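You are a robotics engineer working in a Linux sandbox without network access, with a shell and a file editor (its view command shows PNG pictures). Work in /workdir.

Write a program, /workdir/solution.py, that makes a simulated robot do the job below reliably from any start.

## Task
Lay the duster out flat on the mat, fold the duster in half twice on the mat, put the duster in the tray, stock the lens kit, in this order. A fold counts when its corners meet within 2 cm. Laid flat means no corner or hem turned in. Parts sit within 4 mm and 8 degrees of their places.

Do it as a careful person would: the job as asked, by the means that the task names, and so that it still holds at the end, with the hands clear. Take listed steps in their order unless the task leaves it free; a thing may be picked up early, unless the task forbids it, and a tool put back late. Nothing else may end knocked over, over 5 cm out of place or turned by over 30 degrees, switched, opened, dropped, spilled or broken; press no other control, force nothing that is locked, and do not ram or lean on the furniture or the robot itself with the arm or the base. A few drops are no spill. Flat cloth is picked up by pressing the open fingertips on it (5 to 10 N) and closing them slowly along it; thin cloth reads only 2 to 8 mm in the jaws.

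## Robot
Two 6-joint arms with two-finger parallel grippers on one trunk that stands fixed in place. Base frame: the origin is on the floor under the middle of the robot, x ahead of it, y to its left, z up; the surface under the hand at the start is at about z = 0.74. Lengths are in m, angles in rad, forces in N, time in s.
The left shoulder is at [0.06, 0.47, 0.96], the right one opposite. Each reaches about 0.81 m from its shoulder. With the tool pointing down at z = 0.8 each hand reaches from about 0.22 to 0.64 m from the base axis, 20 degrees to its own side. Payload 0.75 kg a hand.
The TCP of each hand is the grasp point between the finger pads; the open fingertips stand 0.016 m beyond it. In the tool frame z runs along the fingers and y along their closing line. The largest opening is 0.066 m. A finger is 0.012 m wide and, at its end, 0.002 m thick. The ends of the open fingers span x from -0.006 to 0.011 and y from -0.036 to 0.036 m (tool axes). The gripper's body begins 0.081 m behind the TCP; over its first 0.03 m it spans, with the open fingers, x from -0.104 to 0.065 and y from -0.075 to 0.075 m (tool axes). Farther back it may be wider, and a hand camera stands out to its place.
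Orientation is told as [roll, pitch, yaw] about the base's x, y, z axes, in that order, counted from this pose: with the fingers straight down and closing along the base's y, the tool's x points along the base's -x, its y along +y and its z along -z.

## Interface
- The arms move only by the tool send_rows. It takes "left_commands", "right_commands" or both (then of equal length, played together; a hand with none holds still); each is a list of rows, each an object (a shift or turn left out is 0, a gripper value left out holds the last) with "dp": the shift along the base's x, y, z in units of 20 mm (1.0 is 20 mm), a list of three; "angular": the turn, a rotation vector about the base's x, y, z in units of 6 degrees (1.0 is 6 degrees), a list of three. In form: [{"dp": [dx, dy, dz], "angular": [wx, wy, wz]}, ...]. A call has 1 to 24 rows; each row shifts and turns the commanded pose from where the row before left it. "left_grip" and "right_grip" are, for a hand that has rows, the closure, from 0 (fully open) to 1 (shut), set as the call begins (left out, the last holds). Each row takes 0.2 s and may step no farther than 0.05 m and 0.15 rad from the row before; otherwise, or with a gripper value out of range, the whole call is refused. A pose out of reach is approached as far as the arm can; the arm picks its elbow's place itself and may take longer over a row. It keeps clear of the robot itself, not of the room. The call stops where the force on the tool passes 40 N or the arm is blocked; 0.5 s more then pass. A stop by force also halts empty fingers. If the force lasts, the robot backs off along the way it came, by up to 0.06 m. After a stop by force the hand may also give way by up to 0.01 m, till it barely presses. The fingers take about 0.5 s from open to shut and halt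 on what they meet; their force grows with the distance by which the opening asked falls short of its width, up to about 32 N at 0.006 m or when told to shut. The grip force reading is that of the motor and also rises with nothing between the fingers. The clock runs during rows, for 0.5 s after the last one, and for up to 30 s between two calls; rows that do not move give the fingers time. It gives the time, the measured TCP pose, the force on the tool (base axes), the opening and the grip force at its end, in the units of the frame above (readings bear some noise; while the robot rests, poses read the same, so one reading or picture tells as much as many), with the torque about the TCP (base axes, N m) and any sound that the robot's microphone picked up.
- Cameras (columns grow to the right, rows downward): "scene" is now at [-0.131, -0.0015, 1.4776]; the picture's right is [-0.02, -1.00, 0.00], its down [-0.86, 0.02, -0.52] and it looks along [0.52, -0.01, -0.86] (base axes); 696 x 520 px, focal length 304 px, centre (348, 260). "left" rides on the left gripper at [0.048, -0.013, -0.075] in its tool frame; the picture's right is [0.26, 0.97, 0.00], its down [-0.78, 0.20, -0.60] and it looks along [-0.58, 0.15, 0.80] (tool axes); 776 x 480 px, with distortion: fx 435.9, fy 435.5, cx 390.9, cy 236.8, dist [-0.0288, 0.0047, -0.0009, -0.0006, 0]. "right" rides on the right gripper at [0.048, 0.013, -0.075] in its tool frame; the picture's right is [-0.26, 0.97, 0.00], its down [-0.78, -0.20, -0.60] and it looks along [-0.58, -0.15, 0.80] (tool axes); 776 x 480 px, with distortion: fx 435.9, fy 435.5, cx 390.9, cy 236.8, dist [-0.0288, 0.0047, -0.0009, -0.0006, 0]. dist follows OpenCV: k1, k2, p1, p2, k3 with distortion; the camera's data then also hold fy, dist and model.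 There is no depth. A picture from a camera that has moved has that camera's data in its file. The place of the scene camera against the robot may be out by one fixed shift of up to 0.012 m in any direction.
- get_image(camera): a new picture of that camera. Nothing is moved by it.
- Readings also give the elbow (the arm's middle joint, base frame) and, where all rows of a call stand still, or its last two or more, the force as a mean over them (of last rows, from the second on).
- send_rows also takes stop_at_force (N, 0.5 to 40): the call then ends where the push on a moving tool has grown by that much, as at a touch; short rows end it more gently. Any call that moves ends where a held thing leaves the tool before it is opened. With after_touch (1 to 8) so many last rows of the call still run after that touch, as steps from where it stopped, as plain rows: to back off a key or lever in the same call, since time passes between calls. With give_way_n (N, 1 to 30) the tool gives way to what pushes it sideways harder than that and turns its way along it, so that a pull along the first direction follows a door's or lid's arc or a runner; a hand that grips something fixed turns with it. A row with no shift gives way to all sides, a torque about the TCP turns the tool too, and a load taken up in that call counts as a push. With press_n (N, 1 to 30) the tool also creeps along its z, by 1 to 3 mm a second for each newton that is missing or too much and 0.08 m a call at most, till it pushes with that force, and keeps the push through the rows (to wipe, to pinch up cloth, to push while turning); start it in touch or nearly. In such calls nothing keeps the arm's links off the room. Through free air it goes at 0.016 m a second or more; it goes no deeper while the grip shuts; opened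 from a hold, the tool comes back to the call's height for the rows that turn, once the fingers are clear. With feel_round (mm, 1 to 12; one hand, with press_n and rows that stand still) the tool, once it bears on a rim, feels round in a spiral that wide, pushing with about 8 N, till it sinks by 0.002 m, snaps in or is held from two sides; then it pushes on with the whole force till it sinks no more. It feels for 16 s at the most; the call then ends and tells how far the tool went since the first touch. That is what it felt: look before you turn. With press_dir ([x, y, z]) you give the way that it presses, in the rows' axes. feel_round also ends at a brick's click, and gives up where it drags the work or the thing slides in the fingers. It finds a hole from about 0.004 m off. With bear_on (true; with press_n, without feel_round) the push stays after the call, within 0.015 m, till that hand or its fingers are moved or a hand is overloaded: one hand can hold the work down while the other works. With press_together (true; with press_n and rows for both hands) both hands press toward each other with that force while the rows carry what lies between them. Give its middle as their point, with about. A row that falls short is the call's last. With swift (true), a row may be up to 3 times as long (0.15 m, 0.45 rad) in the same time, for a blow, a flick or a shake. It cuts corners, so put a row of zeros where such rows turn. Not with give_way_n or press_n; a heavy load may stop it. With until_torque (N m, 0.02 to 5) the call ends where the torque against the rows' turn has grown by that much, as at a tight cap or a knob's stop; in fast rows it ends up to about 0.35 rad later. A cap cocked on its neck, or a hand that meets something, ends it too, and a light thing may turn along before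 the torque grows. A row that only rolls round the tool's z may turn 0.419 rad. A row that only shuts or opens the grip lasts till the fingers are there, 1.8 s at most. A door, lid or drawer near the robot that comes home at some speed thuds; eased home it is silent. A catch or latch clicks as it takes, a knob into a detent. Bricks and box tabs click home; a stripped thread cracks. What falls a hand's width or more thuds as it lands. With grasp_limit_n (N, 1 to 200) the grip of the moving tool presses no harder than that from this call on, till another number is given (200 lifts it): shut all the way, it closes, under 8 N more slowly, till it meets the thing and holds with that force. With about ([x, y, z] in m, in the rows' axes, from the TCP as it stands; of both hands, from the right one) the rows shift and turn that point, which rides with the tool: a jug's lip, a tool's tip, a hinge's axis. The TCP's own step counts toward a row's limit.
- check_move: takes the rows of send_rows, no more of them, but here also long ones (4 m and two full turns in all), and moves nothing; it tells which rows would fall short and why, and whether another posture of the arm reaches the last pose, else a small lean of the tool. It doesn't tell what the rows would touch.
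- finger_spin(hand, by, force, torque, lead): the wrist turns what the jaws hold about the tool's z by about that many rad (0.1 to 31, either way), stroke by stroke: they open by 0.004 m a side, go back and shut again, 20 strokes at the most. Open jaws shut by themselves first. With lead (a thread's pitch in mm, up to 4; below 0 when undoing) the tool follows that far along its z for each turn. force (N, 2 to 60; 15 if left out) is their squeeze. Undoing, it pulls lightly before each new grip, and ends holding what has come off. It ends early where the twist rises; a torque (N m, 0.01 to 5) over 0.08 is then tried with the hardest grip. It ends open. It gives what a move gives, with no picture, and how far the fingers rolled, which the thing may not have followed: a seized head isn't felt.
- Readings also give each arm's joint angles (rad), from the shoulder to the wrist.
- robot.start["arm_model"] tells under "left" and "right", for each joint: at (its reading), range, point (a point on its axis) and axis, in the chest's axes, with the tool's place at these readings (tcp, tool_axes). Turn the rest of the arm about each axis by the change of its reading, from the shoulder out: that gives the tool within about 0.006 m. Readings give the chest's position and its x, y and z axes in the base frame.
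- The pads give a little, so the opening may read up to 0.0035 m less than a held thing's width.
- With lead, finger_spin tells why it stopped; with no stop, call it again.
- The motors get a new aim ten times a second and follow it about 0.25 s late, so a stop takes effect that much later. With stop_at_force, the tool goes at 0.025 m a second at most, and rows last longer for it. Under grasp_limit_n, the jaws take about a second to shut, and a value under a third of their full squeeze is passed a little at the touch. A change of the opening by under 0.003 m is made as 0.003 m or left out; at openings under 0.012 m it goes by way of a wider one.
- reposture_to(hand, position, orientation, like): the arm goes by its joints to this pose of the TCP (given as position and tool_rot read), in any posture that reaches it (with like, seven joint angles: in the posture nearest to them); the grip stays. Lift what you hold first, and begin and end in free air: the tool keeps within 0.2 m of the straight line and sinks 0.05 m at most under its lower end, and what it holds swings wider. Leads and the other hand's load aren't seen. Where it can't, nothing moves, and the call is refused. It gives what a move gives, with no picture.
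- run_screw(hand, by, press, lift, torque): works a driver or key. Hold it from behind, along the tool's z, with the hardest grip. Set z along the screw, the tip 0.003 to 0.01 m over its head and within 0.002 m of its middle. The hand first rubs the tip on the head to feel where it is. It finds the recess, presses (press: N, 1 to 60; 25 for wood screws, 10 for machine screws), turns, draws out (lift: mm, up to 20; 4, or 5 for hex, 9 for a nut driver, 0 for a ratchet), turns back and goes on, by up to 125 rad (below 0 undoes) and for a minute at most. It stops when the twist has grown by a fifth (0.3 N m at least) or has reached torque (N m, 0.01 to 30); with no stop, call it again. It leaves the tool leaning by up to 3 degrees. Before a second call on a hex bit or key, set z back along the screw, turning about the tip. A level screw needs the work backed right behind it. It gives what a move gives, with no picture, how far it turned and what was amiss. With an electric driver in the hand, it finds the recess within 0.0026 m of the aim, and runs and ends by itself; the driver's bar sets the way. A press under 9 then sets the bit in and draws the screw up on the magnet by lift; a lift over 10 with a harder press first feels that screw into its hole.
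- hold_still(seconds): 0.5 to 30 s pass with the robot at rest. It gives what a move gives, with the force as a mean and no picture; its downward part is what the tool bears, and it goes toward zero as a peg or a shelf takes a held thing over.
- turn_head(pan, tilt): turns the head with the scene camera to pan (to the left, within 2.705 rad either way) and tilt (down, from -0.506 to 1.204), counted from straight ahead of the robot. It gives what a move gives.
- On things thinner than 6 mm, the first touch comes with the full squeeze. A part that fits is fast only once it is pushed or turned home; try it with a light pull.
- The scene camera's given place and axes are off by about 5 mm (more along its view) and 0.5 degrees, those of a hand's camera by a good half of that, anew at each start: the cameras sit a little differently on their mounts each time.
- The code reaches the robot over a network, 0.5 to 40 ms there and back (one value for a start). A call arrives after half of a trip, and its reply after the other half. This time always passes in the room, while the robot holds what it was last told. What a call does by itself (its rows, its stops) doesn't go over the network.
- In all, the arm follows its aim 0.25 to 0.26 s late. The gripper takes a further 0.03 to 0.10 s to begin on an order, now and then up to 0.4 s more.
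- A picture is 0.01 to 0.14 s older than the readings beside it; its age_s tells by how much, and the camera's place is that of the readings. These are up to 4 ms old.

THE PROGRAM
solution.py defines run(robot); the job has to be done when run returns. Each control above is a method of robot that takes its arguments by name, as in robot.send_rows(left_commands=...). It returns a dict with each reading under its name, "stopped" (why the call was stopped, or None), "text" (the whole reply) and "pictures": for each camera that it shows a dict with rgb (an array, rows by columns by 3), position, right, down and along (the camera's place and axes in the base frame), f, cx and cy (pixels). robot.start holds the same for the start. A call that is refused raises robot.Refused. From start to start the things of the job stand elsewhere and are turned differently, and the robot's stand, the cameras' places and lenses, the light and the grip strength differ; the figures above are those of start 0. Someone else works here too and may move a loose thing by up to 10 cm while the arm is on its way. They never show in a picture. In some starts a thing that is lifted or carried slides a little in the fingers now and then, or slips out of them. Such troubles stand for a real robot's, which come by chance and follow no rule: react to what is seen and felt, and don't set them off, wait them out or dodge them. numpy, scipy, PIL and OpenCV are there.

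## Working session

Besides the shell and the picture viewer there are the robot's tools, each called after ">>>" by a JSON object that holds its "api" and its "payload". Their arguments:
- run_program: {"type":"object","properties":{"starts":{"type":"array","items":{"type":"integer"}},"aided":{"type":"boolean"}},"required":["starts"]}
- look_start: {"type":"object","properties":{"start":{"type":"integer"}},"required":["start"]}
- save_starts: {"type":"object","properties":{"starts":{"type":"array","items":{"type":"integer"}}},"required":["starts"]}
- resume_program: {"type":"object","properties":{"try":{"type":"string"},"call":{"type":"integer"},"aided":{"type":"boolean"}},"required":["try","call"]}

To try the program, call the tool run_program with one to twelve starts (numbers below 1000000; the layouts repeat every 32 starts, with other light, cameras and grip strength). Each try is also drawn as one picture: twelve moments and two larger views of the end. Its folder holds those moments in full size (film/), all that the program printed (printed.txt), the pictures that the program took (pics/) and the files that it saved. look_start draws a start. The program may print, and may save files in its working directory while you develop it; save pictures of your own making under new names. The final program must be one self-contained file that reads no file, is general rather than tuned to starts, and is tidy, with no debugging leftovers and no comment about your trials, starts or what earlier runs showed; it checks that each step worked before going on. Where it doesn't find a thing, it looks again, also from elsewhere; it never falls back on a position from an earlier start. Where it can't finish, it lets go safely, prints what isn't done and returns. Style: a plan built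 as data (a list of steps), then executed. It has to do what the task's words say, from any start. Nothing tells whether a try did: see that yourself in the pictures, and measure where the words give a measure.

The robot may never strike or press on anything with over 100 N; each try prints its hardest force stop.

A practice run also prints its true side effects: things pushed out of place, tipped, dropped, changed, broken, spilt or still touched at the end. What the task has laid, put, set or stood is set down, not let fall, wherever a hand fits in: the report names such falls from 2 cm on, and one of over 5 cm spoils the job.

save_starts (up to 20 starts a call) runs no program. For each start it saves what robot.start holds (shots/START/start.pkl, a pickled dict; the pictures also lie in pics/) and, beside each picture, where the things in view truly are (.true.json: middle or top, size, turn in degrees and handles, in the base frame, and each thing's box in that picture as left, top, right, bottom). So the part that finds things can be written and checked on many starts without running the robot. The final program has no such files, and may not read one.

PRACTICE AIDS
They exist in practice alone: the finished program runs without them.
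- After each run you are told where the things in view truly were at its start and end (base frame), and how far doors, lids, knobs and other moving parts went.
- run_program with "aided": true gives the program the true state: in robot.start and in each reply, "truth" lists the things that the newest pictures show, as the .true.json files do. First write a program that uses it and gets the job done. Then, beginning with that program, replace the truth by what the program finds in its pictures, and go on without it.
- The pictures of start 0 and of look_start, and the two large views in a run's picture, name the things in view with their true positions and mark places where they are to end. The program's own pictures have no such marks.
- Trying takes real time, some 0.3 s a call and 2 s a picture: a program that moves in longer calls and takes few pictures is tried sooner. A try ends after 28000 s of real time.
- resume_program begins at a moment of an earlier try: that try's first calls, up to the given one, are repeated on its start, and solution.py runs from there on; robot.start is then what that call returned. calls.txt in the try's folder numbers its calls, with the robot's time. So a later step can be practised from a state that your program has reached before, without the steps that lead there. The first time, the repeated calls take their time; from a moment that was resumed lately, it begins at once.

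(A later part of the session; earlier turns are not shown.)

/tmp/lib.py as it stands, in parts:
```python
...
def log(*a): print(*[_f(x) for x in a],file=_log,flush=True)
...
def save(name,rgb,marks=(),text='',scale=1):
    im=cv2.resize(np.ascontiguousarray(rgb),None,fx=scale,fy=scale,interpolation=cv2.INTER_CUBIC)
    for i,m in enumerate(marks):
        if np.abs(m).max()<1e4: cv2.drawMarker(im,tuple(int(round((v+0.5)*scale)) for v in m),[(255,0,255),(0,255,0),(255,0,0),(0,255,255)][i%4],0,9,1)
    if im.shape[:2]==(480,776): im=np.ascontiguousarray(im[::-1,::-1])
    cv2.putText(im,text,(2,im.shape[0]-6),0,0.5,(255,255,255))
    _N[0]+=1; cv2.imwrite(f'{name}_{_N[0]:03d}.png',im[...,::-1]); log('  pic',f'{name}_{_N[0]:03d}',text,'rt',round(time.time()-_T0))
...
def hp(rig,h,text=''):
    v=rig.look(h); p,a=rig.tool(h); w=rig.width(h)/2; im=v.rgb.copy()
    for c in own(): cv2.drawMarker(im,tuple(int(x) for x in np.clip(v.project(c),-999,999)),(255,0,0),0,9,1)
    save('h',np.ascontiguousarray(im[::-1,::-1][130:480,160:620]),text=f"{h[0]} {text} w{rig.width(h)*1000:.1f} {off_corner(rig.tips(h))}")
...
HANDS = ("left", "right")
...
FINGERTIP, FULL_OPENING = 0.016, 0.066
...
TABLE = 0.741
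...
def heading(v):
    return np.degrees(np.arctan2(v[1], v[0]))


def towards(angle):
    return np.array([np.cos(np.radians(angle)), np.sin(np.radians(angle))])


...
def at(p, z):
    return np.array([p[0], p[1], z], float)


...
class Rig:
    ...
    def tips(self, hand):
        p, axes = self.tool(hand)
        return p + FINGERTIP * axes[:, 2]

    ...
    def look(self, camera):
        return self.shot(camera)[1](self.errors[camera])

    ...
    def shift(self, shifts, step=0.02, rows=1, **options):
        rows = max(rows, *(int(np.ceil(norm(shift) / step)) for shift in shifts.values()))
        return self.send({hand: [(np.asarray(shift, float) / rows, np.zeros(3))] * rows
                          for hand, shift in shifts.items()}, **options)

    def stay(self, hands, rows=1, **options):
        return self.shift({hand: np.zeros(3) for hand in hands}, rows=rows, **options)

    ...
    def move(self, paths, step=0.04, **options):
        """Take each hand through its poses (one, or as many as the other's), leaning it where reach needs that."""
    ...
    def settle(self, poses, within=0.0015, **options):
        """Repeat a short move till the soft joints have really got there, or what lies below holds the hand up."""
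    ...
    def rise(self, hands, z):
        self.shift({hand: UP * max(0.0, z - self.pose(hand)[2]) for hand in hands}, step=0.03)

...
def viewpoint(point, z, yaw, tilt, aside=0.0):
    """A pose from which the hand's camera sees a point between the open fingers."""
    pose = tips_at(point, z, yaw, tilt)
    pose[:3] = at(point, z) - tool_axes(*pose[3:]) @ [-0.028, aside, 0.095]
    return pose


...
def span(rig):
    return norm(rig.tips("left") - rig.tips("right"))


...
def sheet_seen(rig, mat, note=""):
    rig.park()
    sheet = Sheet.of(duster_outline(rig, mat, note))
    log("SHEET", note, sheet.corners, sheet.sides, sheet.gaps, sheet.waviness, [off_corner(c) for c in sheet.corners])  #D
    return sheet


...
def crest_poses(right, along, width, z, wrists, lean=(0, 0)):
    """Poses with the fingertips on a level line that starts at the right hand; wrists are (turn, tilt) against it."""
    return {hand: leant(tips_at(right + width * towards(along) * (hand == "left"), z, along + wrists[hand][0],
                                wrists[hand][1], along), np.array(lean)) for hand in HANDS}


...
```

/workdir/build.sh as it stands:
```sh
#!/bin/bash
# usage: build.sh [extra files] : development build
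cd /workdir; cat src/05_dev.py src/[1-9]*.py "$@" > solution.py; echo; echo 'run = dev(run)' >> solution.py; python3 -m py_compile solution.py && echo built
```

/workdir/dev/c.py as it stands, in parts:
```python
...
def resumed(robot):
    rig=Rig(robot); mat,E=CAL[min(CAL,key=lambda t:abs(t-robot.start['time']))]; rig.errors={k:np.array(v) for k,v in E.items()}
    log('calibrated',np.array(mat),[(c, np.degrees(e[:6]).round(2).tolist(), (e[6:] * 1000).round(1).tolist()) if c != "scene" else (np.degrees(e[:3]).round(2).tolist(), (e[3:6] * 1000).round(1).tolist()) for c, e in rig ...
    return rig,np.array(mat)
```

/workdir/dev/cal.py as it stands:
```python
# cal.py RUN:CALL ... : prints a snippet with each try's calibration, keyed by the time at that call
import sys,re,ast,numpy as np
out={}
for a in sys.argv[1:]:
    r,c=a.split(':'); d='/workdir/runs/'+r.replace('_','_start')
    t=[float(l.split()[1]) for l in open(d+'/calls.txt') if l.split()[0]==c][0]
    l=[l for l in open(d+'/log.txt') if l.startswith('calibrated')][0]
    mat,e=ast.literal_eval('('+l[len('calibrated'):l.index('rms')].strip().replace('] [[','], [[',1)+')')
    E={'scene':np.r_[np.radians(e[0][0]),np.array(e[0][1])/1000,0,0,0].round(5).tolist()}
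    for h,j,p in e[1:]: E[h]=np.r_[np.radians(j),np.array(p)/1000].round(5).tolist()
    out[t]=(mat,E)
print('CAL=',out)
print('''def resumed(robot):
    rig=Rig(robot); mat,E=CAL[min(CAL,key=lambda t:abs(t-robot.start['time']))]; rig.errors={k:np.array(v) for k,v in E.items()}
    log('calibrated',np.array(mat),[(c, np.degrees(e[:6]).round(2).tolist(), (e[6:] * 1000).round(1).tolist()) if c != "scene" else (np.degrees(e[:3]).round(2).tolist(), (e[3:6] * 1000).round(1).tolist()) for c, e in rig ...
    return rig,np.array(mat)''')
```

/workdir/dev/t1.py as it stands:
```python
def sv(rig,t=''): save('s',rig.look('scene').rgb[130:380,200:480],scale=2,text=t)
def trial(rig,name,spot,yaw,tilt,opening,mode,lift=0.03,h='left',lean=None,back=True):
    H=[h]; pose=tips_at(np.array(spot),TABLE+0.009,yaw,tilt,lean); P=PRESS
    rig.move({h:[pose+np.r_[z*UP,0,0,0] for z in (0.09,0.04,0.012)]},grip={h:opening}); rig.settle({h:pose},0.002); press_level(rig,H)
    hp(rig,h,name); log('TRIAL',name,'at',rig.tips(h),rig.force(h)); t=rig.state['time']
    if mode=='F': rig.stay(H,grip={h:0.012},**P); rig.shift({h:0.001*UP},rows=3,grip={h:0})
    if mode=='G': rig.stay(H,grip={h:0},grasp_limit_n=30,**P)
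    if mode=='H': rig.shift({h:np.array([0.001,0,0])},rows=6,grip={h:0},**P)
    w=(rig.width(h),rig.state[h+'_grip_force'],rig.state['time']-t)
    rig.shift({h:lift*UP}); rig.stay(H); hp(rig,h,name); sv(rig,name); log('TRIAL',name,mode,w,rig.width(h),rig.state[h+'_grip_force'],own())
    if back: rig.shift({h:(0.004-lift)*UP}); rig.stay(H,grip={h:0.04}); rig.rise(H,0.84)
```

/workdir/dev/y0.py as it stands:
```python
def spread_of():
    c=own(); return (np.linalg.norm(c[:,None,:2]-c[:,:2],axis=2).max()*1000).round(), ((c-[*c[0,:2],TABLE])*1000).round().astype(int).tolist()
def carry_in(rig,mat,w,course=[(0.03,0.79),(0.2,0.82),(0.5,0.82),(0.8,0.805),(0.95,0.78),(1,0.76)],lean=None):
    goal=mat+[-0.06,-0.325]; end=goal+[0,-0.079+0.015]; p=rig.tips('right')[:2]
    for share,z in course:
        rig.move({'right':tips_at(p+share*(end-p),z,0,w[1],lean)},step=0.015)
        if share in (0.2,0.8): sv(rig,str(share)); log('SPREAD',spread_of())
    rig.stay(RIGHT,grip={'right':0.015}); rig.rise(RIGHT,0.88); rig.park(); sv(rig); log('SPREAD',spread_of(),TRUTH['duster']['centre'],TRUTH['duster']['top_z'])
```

View /workdir/pics/a.png

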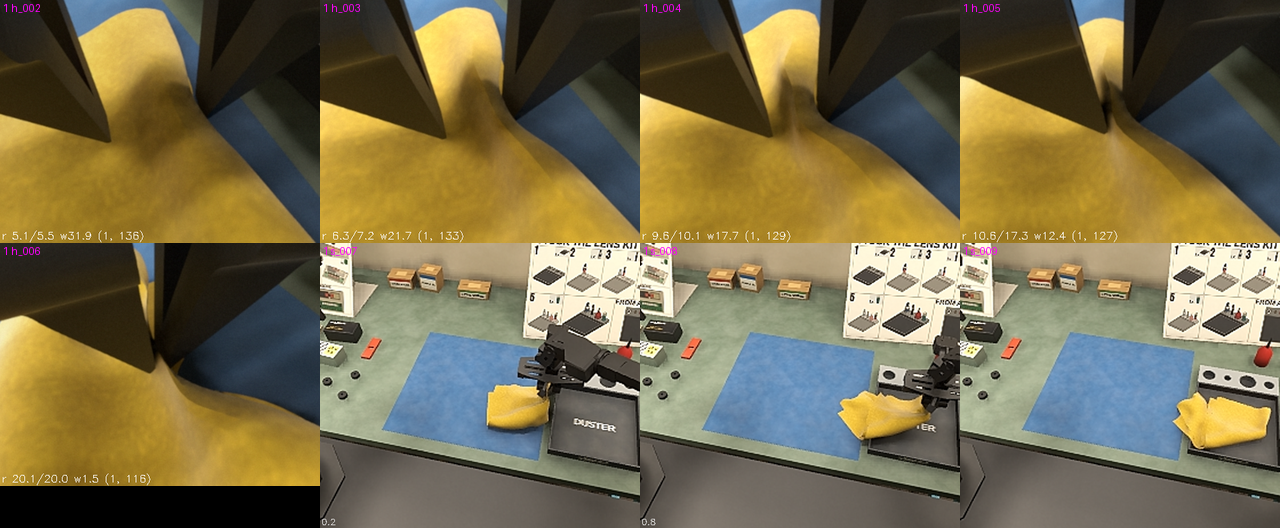

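```bash
cd /workdir; grep -vE "  pic|TOP" runs/034_start1/log.txt | tail -24 | cut -c1-215; head -3 runs/034_start1/calls.txt
```

```text
  > 10 255.8 l [0.448, 0.136, 0.763] [-90, 0, -26] F[-4.2, 5.0, 8.2] w0.048/0.1  
  > 12 256.7 l [0.442, 0.133, 0.777] [-90, -1, -25] F[2.9, -1.3, -1.1] w0.048/0.1  
[[0.284, 0.158, 0.747], [0.293, 0.161, 0.746], [0.599, 0.156, 0.743], [0.598, 0.158, 0.743]]
  > 14 259.5 r [0.444, -0.003, 0.869] [89, -1, 24] F[-3.3, -3.0, 0.3] w0.0201/0.0  
  > 15 260.8 l [0.443, 0.151, 0.793] [-90, 1, -26] F[-1.0, -0.8, 1.1] w0.048/0.1 r [0.444, 0.013, 0.784] [90, 0, 25] F[0.6, 0.9, 0.5] w0.0484/0.0  
  > 16 262.7 l [0.445, 0.161, 0.774] [-89, 0, -25] F[0.8, -0.1, 1.0] w0.048/0.0 r [0.436, 0.014, 0.772] [90, 0, 25] F[0.0, 0.6, 1.5] w0.0484/0.0  
  > 17 264.6 l [0.44, 0.16, 0.771] [-90, 0, -25] F[-2.1, 0.7, 1.1] w0.048/0.1 r [0.44, 0.005, 0.772] [90, 0, 25] F[-2.1, -1.7, 1.0] w0.0484/0.1  
  > 18 267.1 l [0.442, 0.158, 0.762] [-90, 0, -25] F[-4.3, 3.9, 7.4] w0.0477/0.0 r [0.444, 0.01, 0.762] [90, 0, 25] F[-3.3, -3.9, 3.3] w0.048/0.1  
  > 19 269.0 l [0.442, 0.158, 0.762] [-90, 0, -25] F[-4.7, 4.3, 8.4] w0.0474/0.1 r [0.446, 0.011, 0.762] [90, 0, 26] F[-3.4, -4.0, 8.2] w0.0474/0.1  
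TOUCH ['left', [0.3, -0.7, -3.9], [0.4, 0.2, 0.1], [-4.7, 4.3, 8.4]] ['right', [-3.7, -2.3, -4.0], [-1.0, 0.2, 0.2], [-3.4, -4.0, 8.2]]
  > 22 274.5 l [0.445, 0.156, 0.763] [-90, 0, -26] F[-2.8, 2.7, 8.1] w0.0047/3.4 r [0.445, 0.015, 0.763] [90, 1, 26] F[-1.8, -0.7, 8.6] w0.0015/33.2  
  > 25 277.9 l [0.525, 0.143, 0.927] [-91, -1, -24] F[-4.4, 1.8, 0.3] w0.0015/33.3 r [0.525, 0.009, 0.921] [90, 13, 38] F[-3.8, -4.1, 0.0] w0.0015/33.0  
HUNG [[0.529, 0.153, 0.761], [0.529, 0.155, 0.785], [0.546, 0.14, 0.764], [0.552, 0.15, 0.766]] 0.1188 0.129
  > 27 282.9 l [0.336, 0.143, 0.782] [-90, 13, -16] F[0.8, -0.9, 0.9] w0.0015/33.4 r [0.331, 0.008, 0.768] [90, 20, 24] F[1.9, 2.9, -2.7] w0.0015/33.1  
  > 28 283.8 l [0.329, 0.146, 0.775] [-89, 13, -15] F[1.0, 2.6, 2.2] w0.0015/33.1 r [0.327, 0.009, 0.767] [90, 20, 24] F[-0.3, -3.4, -2.2] w0.0015/32.8  
  > 29 285.0 l [0.33, 0.147, 0.772] [-90, 12, -16] F[-0.1, 7.7, 6.0] w0.0015/33.5 r [0.329, 0.009, 0.769] [90, 20, 24] F[-1.7, -10.7, -3.3] w0.0015/32.6  
  > 30 286.1 l [0.332, 0.148, 0.772] [-89, 13, -15] F[1.0, 11.0, 7.5] w0.0015/33.2 r [0.33, 0.011, 0.77] [89, 20, 24] F[-0.1, -12.1, -5.3] w0.0015/33.6  
  > 31 287.2 l [0.332, 0.148, 0.772] [-89, 13, -15] F[0.2, 15.7, 7.9] w0.0015/32.6 r [0.33, 0.011, 0.77] [89, 20, 25] F[0.0, -19.2, -5.7] w0.0015/32.5  
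DOWN [[0.477, 0.155, 0.741], [0.455, 0.151, 0.741], [0.478, 0.147, 0.747], [0.478, 0.153, 0.747]] 0.1258
  > 33 288.2 l [0.331, 0.148, 0.771] [-89, 12, -15] F[0.2, 17.4, 8.0] w0.0198/0.0 r [0.331, 0.011, 0.77] [89, 20, 25] F[-1.5, -19.7, -5.4] w0.0198/0.1  
  > 34 289.3 l [0.316, 0.152, 0.774] [-89, 12, -14] F[2.4, 14.2, 2.7] w0.0198/0.1 r [0.316, 0.013, 0.772] [89, 20, 24] F[2.3, -12.1, -6.3] w0.0198/0.0  
  > 35 290.4 l [0.309, 0.155, 0.856] [-88, 11, -14] F[0.1, 21.5, 2.9] w0.0198/0.0 r [0.313, 0.013, 0.854] [89, 20, 24] F[-2.7, -21.7, -6.0] w0.0198/0.0  
  > 36 294.2 l [0.235, 0.427, 1.056] [-14, 11, 1] F[-0.3, -0.3, -1.9] w0.0198/0.1 r [0.236, -0.3, 1.088] [32, 14, 6] F[1.1, 1.1, 0.5] w0.0198/0.0  
SHEET twice [[0.477, 0.154], [0.483, -0.008], [0.333, 0.003], [0.317, 0.151]] [0.163, 0.15, 0.149, 0.16] [0.003, 0.004, 0.001, 0.008] 0.0057 [[0, 1], [2, 155], [1, 192], [1, 138]]
1 2.7 s send_rows
2 3.8 s turn_head
3 3.8 s get_image
```

```bash
cd /workdir; sed -n '186,191p' runs/034_start1/calls.txt; python3 dev/cal.py 024_1:165 024_1:134 030_1:165 034_1:203 034_1:189 > /tmp/c.py && cp /tmp/c.py dev/c.py
cat > dev/y2.py <<'E'
def trail2(rig, along, end, way, run, wrists, over=8, gather=0.025):
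    right, line = rig.tips("right")[:2], (rig.tips("left") - rig.tips("right"))[:2]
    width, begun = norm(line) + 0.002, heading(line)
    stations = [crest_poses(right, begun, width, 0.92, wrists)]
    stations += [crest_poses(right + share * (end - run * way - right), begun + share * (along - begun), width, 0.92, wrists) for share in np.linspace(0, 1, 7)[1:]]
    rig.move({hand: [station[hand] for station in stations] for hand in HANDS}, step=0.025)
    log("SPREAD hung", spread_of(), span(rig), width)
    course = [(1, 0.145, 0), (0.75, 0.118, 5), (0.45, 0.075, 12), (0.2, 0.035, 18), (0, 0.014, 20)]
    stations = [crest_poses(end - share * run * way, along, width, TABLE + height, wrists, -tilt * way * over / 20) for share, height, tilt in course]
    rig.move({hand: [station[hand] for station in stations] for hand in HANDS}, step=0.015)
    sv(rig,'down'); log("SPREAD down", spread_of(), span(rig))
    last=crest_poses(end, along, width-gather, TABLE + 0.010, wrists, -way * over)
    rig.move(last,step=0.01); rig.settle(last, 0.004)
    sv(rig,'gathered'); hp(rig,'right'); log("SPREAD gathered", spread_of(), span(rig))
    rig.stay(HANDS, grip=dict.fromkeys(HANDS, 0.02))
    rig.shift({hand: at(0.02 * way, 0.01) for hand in HANDS}, step=0.01)
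    rig.rise(HANDS, 0.86)
def run(robot):
    rig,mat=resumed(robot)
    trail2(rig, 90, np.array([mat[0] - 0.13, 0.016]), towards(180), 0.2, {"left": (-180, -36), "right": (0, 36)})
    sheet=sheet_seen(rig,mat,'twice'); sv(rig); log('SPREAD',spread_of(),TRUTH['duster']['top_z'])
    fl,fr,nr,nl=sheet.corners; edge=(nl+nr)/2
    pose=viewpoint(edge,TABLE,0,15); rig.move({'right':[np.r_[pose[:2],0.88,pose[3:]],pose]},grip={'right':FULL_OPENING}); save('h',rig.look('right').rgb)
E
./build.sh dev/c.py dev/t1.py dev/y0.py dev/y2.py
```

```text
186 269.0 s get_image
187 274.5 s send_rows
188 274.5 s get_image
189 274.6 s get_image
190 277.9 s send_rows
191 277.9 s get_image

built
```

>>> {"api": "resume_program", "payload": {"try": "034_start1", "call": 189, "aided": true}}

```text
start 1: the program ran to its end; ended at 297 s after 18 calls; force stops 0; side effects: none; picture: runs/045_start1/film.png
truly, at the start (base frame, m): duster middle [0.448, 0.166, 0.763], its own corners [[0.369, 0.222, 0.741], [0.459, 0.182, 0.742], [0.532, 0.06, 0.741], [0.54, 0.192, 0.742]], 20% lying open; mat top [0.463, 0.189, 0.741], turned -90.0 degrees; tray top [0.403, -0.136, 0.744], turned -90.0 degrees; lens spray bottle middle [0.439, -0.324, 0.788], turned 95.0 degrees; lens brush middle [0.584, -0.278, 0.79], turned -62.0 degrees; air blower middle [0.647, -0.208, 0.79], turned 89.0 degrees; swab tube middle [0.651, -0.292, 0.78], turned 47.0 degrees; tray middle [0.435, -0.136, 0.752], turned -90.0 degrees
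truly, at the end (base frame, m): duster middle [0.396, 0.076, 0.748], its own corners [[0.457, 0.16, 0.741], [0.426, 0.155, 0.743], [0.464, 0.15, 0.743], [0.459, 0.156, 0.744]], 23% lying open; mat top [0.463, 0.189, 0.741], turned -90.0 degrees; lens spray bottle middle [0.439, -0.324, 0.788], turned 95.0 degrees; lens brush middle [0.584, -0.278, 0.79], turned -62.0 degrees; air blower middle [0.647, -0.208, 0.79], turned 89.0 degrees; swab tube middle [0.651, -0.292, 0.78], turned 47.0 degrees; tray middle [0.435, -0.138, 0.752], turned -91.0 degrees; thumb nut middle [0.348, 0.534, 0.747], turned -90.0 degrees; thumb nut middle [0.423, 0.534, 0.747], turned -90.0 degrees; thumb nut middle [0.383, 0.599, 0.747], turned -90.0 degrees; screw terminal middle [0.323, 0.684, 0.756], turned -90.0 degrees; screw terminal middle [0.323, 0.716, 0.756], turned -90.0 degrees; supply module middle [0.473, 0.644, 0.761], turned -95.0 degrees; clamp bar middle [0.538, 0.539, 0.744], turned 0.0 degrees
```

```bash
cd /workdir; python3 dev/m.py 045_1 3 500 h,s; grep -E "SPREAD|TOUCH|  >" runs/045_start1/log.txt | cut -c1-200
```

```text
(1500, 892)
  > 1 277.7 l [0.524, 0.146, 0.927] [-91, -1, -35] F[-4.2, 2.7, 0.3] w0.0019/32.6 r [0.528, 0.008, 0.926] [90, 9, 45] F[-1.4, -1.3, 0.8] w0.0015/33.2  
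SPREAD hung [25.0, [[0, 0, 21], [1, 5, 46], [18, -14, 24], [23, -3, 24]]] 0.1175 0.1292
  > 2 282.5 l [0.336, 0.151, 0.775] [-89, 6, -33] F[2.6, -1.9, -1.3] w0.0019/32.7 r [0.335, 0.004, 0.765] [89, 8, 36] F[1.9, 2.3, -2.9] w0.0015/33.2  
SPREAD down [37.0, [[0, 0, 0], [-30, -3, 5], [6, -11, 2], [2, -3, 4]]] 0.1289
  > 4 283.6 l [0.326, 0.127, 0.772] [-90, 6, -32] F[-1.2, 2.1, 2.0] w0.0019/33.0 r [0.327, 0.008, 0.766] [90, 8, 35] F[-0.5, 0.1, -0.3] w0.0015/33.4  
  > 5 284.3 l [0.329, 0.122, 0.768] [-90, 6, -33] F[-0.5, 1.1, 2.2] w0.0019/33.1 r [0.329, 0.014, 0.77] [90, 8, 36] F[0.0, -0.4, 0.0] w0.0015/32.8  
  > 6 285.2 l [0.329, 0.122, 0.768] [-91, 6, -33] F[-0.6, 1.0, 1.4] w0.0019/32.9 r [0.33, 0.015, 0.771] [90, 8, 37] F[0.5, 0.5, -0.3] w0.0015/32.5  
  > 7 286.3 l [0.329, 0.122, 0.768] [-90, 6, -33] F[-0.1, 1.1, 0.2] w0.0019/32.7 r [0.329, 0.014, 0.77] [90, 8, 36] F[0.0, -0.7, -1.0] w0.0015/32.9  
  > 8 287.0 l [0.328, 0.122, 0.768] [-90, 5, -33] F[-1.0, 1.1, 0.1] w0.0019/33.0 r [0.329, 0.014, 0.77] [90, 8, 36] F[0.5, 0.0, 0.1] w0.0015/33.0  
SPREAD gathered [37.0, [[0, 0, 0], [-31, -5, 3], [6, -10, 2], [2, -4, 3]]] 0.0896
  > 11 287.9 l [0.328, 0.122, 0.768] [-90, 5, -33] F[-0.6, 0.1, -0.5] w0.0198/0.1 r [0.327, 0.014, 0.77] [91, 8, 36] F[-0.4, 0.1, 0.8] w0.0198/0.0  
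  > 12 289.1 l [0.312, 0.122, 0.773] [-90, 5, -32] F[2.0, -1.8, -1.7] w0.0198/0.0 r [0.309, 0.012, 0.772] [90, 8, 36] F[1.4, 1.8, -1.2] w0.0198/0.0  
  > 13 290.2 l [0.307, 0.127, 0.854] [-90, 4, -31] F[-0.2, 1.1, -1.4] w0.0198/0.2 r [0.308, 0.011, 0.858] [90, 8, 35] F[0.2, 0.1, -1.0] w0.0198/0.0  
  > 14 294.1 l [0.249, 0.443, 1.057] [-11, 10, 1] F[0.3, -0.3, -2.4] w0.0198/0.1 r [0.251, -0.32, 1.067] [31, 11, 5] F[0.7, 1.5, 0.8] w0.0198/0.0  
SPREAD [38.0, [[0, 0, 0], [-31, -5, 2], [7, -10, 2], [2, -4, 3]]] 0.781
  > 17 297.3 r [0.266, 0.062, 0.824] [-1, 15, -1] F[0.3, 1.0, 1.0] w0.0657/0.1  
```

View /workdir/pics/a.png

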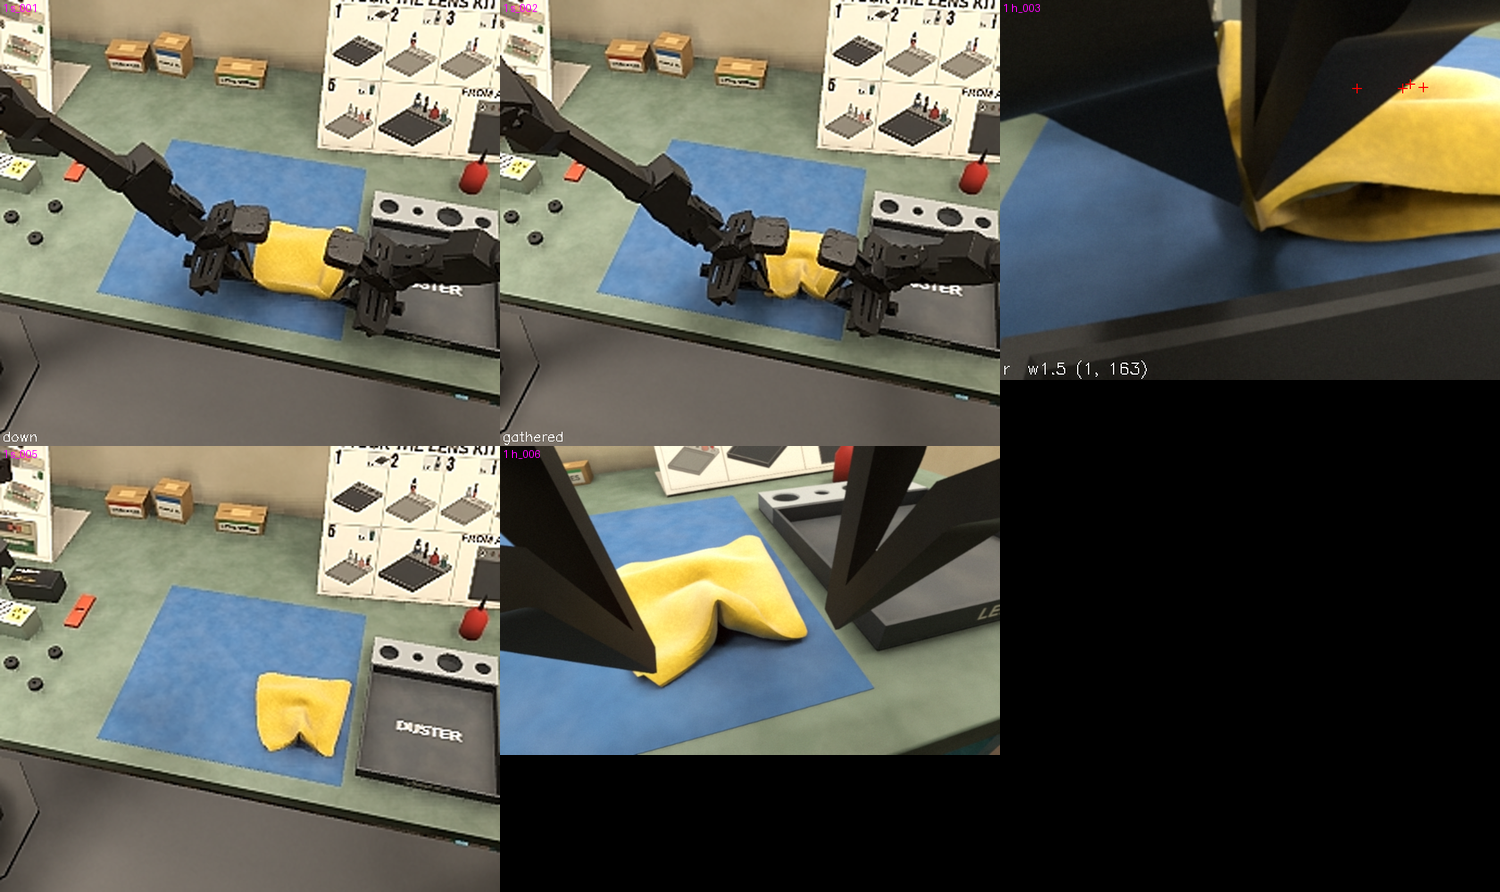

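```bash
cd /workdir && ls src dev && wc -l src/* && cat build.sh && cat src/05_dev.py src/10_geometry.py
```

```text
dev:
c.py
cal.py
e1.py
e2.py
e3.py
e4.py
e5.py
e6.py
e7.py
e8.py
grid.py
grips.py
job1.py
k1.py
k2.py
l.sh
lib0.py
lib1.py
lib2.py
lib3.py
m.py
mont.py
slide.py
t1.py
vis1.py
x1.py
x2.py
x3.py
x4.py
x5.py
x6.py
x7.py
xl.py
y0.py
y1.py
y2.py

src:
05_dev.py
10_geometry.py
20_pictures.py
25_fitting.py
30_arms.py
40_pinch.py
50_spread.py
60_fold.py
75_kitsight.py
80_kit.py
   62 src/05_dev.py
  130 src/10_geometry.py
  153 src/20_pictures.py
   54 src/25_fitting.py
  195 src/30_arms.py
  236 src/40_pinch.py
  299 src/50_spread.py
   91 src/60_fold.py
  175 src/75_kitsight.py
  246 src/80_kit.py
 1641 total
#!/bin/bash
# usage: build.sh [extra files] : development build
cd /workdir; cat src/05_dev.py src/[1-9]*.py "$@" > solution.py; echo; echo 'run = dev(run)' >> solution.py; python3 -m py_compile solution.py && echo built
import time, pickle, traceback
import numpy as np, cv2
_T0=time.time(); _log=open('log.txt','w'); _N=[0]; TRUTH={}; _calls=[0]; MAXCALLS=[150]
def _f(x):
    if isinstance(x,np.ndarray): return np.round(x,3).tolist()
    if isinstance(x,(float,np.floating)): return round(float(x),4)
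    if isinstance(x,(list,tuple)): return [_f(y) for y in x]
    if isinstance(x,dict): return {k:_f(y) for k,y in x.items()}
    return x
def log(*a): print(*[_f(x) for x in a],file=_log,flush=True)
def show(rig,hands):
    L=rig.state
    log('  >',_calls[0],L['time'],*[f"{h[0]} {_f(rig.pose(h)[:3])} {rig.pose(h)[3:].round().astype(int).tolist()} F{L[h+'_contact_force']} w{L[h+'_width']}/{L[h+'_grip_force']}" for h in hands],(L['stopped'] or '')[:100],'SHORT '+L['text'][L['text'].find('short by')-90:][:160].replace('\n',' ') if 'short by' in L['text'] else '')
def save(name,rgb,marks=(),text='',scale=1):
    im=cv2.resize(np.ascontiguousarray(rgb),None,fx=scale,fy=scale,interpolation=cv2.INTER_CUBIC)
    for i,m in enumerate(marks):
        if np.abs(m).max()<1e4: cv2.drawMarker(im,tuple(int(round((v+0.5)*scale)) for v in m),[(255,0,255),(0,255,0),(255,0,0),(0,255,255)][i%4],0,9,1)
    if im.shape[:2]==(480,776): im=np.ascontiguousarray(im[::-1,::-1])
    cv2.putText(im,text,(2,im.shape[0]-6),0,0.5,(255,255,255))
    _N[0]+=1; cv2.imwrite(f'{name}_{_N[0]:03d}.png',im[...,::-1]); log('  pic',f'{name}_{_N[0]:03d}',text,'rt',round(time.time()-_T0))
def dump(name,obj): pickle.dump(obj,open(f'{name}_{_N[0]:03d}.pkl','wb'))
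class Spy:
    def __init__(s,r): s._r=r; s.start=r.start; s.Refused=r.Refused; s._t(r.start)
    def _t(s,o):
        for t in o.get('truth') or []: TRUTH[t['name']+('2' if t['name']=='tray' and 'top' in t else '')]=t
    def __getattr__(s,k):
        def f(**kw):
            _calls[0]+=1; assert _calls[0]<MAXCALLS[0],'too many calls'; o=getattr(s._r,k)(**kw); s._t(o); return o
        return f
def dev(fn):
    def run(robot):
        try: fn(Spy(robot))
        except Exception: log(traceback.format_exc()); print('EXC')
    return run
def own(): return np.array(TRUTH['duster']['own_corners']) if 'duster' in TRUTH else np.zeros((0,3))
def off_corner(p):
    c=own()
    if not len(c): return None
    d=np.linalg.norm(c[:,:len(p)]-p,axis=1); return (int(d.argmin()),round(d.min()*1000))
def hp(rig,h,text=''):
    v=rig.look(h); p,a=rig.tool(h); w=rig.width(h)/2; im=v.rgb.copy()
    for c in own(): cv2.drawMarker(im,tuple(int(x) for x in np.clip(v.project(c),-999,999)),(255,0,0),0,9,1)
    save('h',np.ascontiguousarray(im[::-1,::-1][130:480,160:620]),text=f"{h[0]} {text} w{rig.width(h)*1000:.1f} {off_corner(rig.tips(h))}")
def vp(view,chart,text,marks=()):
    im=chart.rgb.copy(); t=TRUTH.get('duster')
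    for i,c in enumerate(own()): cv2.circle(im,tuple(int(round(x)) for x in chart.pixels(view.on_plane(view.project(c)))),2,(255,0,0),-1)
    log('TOP',text,t and (t['own_corners'],t['lies_open'],t['top_z']))
    save('v',im,[chart.pixels(m) for m in marks],f"{text} {t and t['lies_open']}")
def _dots(v,pts,im,col):
    for q in v.project(np.array(pts)): cv2.circle(im,tuple(np.clip(q,-999,1999).round().astype(int).tolist()),1,col,-1)
def kp(v,p,foot,axis,text):
    im=(255*(v.rgb/255.)**0.7).astype(np.uint8); front,side,d,h=[a[0] for a in facing(v,foot[None],axis[None])]
    z,r,sl,_=p.slices(0.004).T; g=np.arccos(np.clip((r+sl*(h-z))/d,-1,1))
    pts=[foot+zz*axis+rr*(np.cos(a)*front+np.sin(a)*side) for sg in (1,-1) for zz,rr,a in zip(z,r,sg*g)]
    pts+=[foot+zz*axis+rr*(np.cos(a)*front+np.sin(a)*side) for zz,rr in [(0,p.radius)]+[(b[0],b[2]) for b in p.bands] for a in np.linspace(-1.1,1.1,7)]
    _dots(v,pts,im,(0,255,0)); save('k',im,text=text); log('KP',p.name,text)
def kr(v,rack,text):
    im=v.rgb.copy(); _dots(v,placed(rack_edges(0),rack)[0],im,(255,0,255)); save('k',im,text=text); log('KR',rack,text)
def true_gap(p):
    if p.name not in TRUTH or 'tray' not in TRUTH: return None
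    tr=TRUTH['tray']; yaw=tr['yaw']+90; r0=np.r_[np.array(tr['centre'][:2])+0.108*towards(yaw),RACK_TOP,yaw]; t=TRUTH[p.name]
    return ((hole_of(p,r0)-np.r_[t['centre'][:2],t['foot_top_z'][0]])*1000).round(),t['tilt']
"""Spread the duster, fold it twice, lay it in the tray and stock the lens kit.

Lengths are in metres, angles in degrees, places in the base frame.  A hand's
pose is (x, y, z, yaw, lean_x, lean_y): the jaws close at right angles to the
heading yaw, and the fingers lean from straight down towards (lean_x, lean_y).
"""
from dataclasses import dataclass
from itertools import permutations

import cv2
import numpy as np
from numpy.linalg import norm
from scipy.ndimage import gaussian_filter1d, minimum_filter1d
from scipy.optimize import least_squares
from scipy.spatial.transform import Rotation

HANDS = ("left", "right")
SIDE_OF = {"left": 1, "right": -1}
SHOULDER = {"left": np.array([0.06, 0.47, 0.96]), "right": np.array([0.06, -0.47, 0.96])}
UPPER_ARM, FOREARM, WRIST_TO_TCP = 0.3059, 0.3, 0.2
FINGERTIP, FULL_OPENING = 0.016, 0.066
PARKED = {"left": (0.25, 0.45, 1.05, -10, 10, 0), "right": (0.25, -0.33, 1.05, 30, 9, 5)}
POSE_SCALE = np.array([1, 1, 1, 0.002, 0.002, 0.002])
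UP = np.array([0.0, 0.0, 1.0])
FINGERS_DOWN = np.diag([-1.0, 1.0, -1.0])

TABLE = 0.741
MAT_HALF = np.array([0.19, 0.20])
SIDE = 0.316


class Failed(Exception):
    """A step could not be done."""


# ---------------------------------------------------------------- geometry

def unit(v):
    return np.asarray(v, float) / norm(v)


def heading(v):
    return np.degrees(np.arctan2(v[1], v[0]))


def towards(angle):
    return np.array([np.cos(np.radians(angle)), np.sin(np.radians(angle))])


def wrap(angle):
    return (angle + 180) % 360 - 180


def at(p, z):
    return np.array([p[0], p[1], z], float)


def bearing(hand, p):
    return heading((p[0] - SHOULDER[hand][0], p[1] - SHOULDER[hand][1]))


def turn(rotvec):
    return Rotation.from_rotvec(rotvec).as_matrix()


def turn_between(a, b):
    return Rotation.from_matrix(b @ a.T).as_rotvec()


def leaning(lean_x, lean_y):
    return turn(np.radians([lean_y, -lean_x, 0]))


def tool_axes(yaw, lean_x, lean_y):
    return leaning(lean_x, lean_y) @ turn(UP * np.radians(yaw)) @ FINGERS_DOWN


def tips_at(p, z, yaw, tilt=0, lean=None):
    """The pose with the fingertips over p at height z, tilted towards the heading lean (or yaw)."""
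    wrist = np.r_[yaw, tilt * towards(yaw if lean is None else lean)]
    axes = tool_axes(*wrist)
    edge = [np.interp(-axes[2, 0], [-0.15, 0.15], [-0.003, 0.0075]), 0, FINGERTIP]
    return np.r_[at(p, z) - axes @ edge, wrist]


def posture(hand, p, axes):
    """Joint angles (rad) for a pose, and the tool's twist per radian of each joint."""
    shoulder, along = SHOULDER[hand], axes[:, 2]
    wrist = p - WRIST_TO_TCP * along
    span = wrist - shoulder
    length = np.clip(norm(span), 0.05, UPPER_ARM + FOREARM - 1e-4)
    outward = unit(at(span, 0))
    sideways = np.cross(UP, outward)
    lean = np.arctan2(span @ outward, span[2]) - np.arccos(
        (UPPER_ARM ** 2 + length ** 2 - FOREARM ** 2) / (2 * UPPER_ARM * length))
    bend = np.arccos((length ** 2 - UPPER_ARM ** 2 - FOREARM ** 2) / (2 * UPPER_ARM * FOREARM))
    elbow = shoulder + UPPER_ARM * (outward * np.sin(lean) + UP * np.cos(lean))
    forearm = outward * np.sin(lean + bend) + UP * np.cos(lean + bend)
    hinge = unit(np.cross(forearm, along) + 1e-9)
    angles = np.array([
        np.arctan2(span[1], span[0]), lean, bend,
        np.arctan2(sideways @ along, np.cross(sideways, forearm) @ along),
        np.arccos(np.clip(forearm @ along, -1, 1)),
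        np.arctan2(np.cross(hinge, axes[:, 1]) @ along, hinge @ axes[:, 1])])
    about = np.array([UP, sideways, sideways, forearm, hinge, along])
    levers = p - np.array([shoulder, shoulder, elbow, wrist, wrist, wrist])
    return angles, np.c_[about, np.cross(about, levers)].T


def reachable(hand, pose, least_bend=0.4):
    """Whether a pose keeps clear of joint limits, full stretch and a straight wrist."""
    angles, _ = posture(hand, np.asarray(pose[:3], float), tool_axes(*pose[3:]))
    return bool(np.all(angles > [-1.7, -1.5, least_bend, -1.5, 0.22, -2.85])
                and np.all(angles < [1.7, 1.37, 2.45, 1.5, 2.05, 2.85]))


def leant(pose, lean):
    """The pose with that much more lean, turned about the fingertips."""
    wrist = pose[3:] + np.r_[0, lean]
    return np.r_[pose[:3] + FINGERTIP * (tool_axes(*pose[3:]) - tool_axes(*wrist))[:, 2], wrist]


def within_reach(hand, pose):
    """The pose with the least added lean at which it is reachable; high up, with room to spare."""
    outward = towards(bearing(hand, pose))
    for least_bend in (np.interp(pose[2], [0.83, 0.95], [0.4, 0.75]), 0.55, 0.4, 0.25):
        for extra in sorted(range(-40, 82, 2), key=abs):
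            if reachable(hand, leant(pose, extra * outward), least_bend):
                return leant(pose, extra * outward)
    return pose
```

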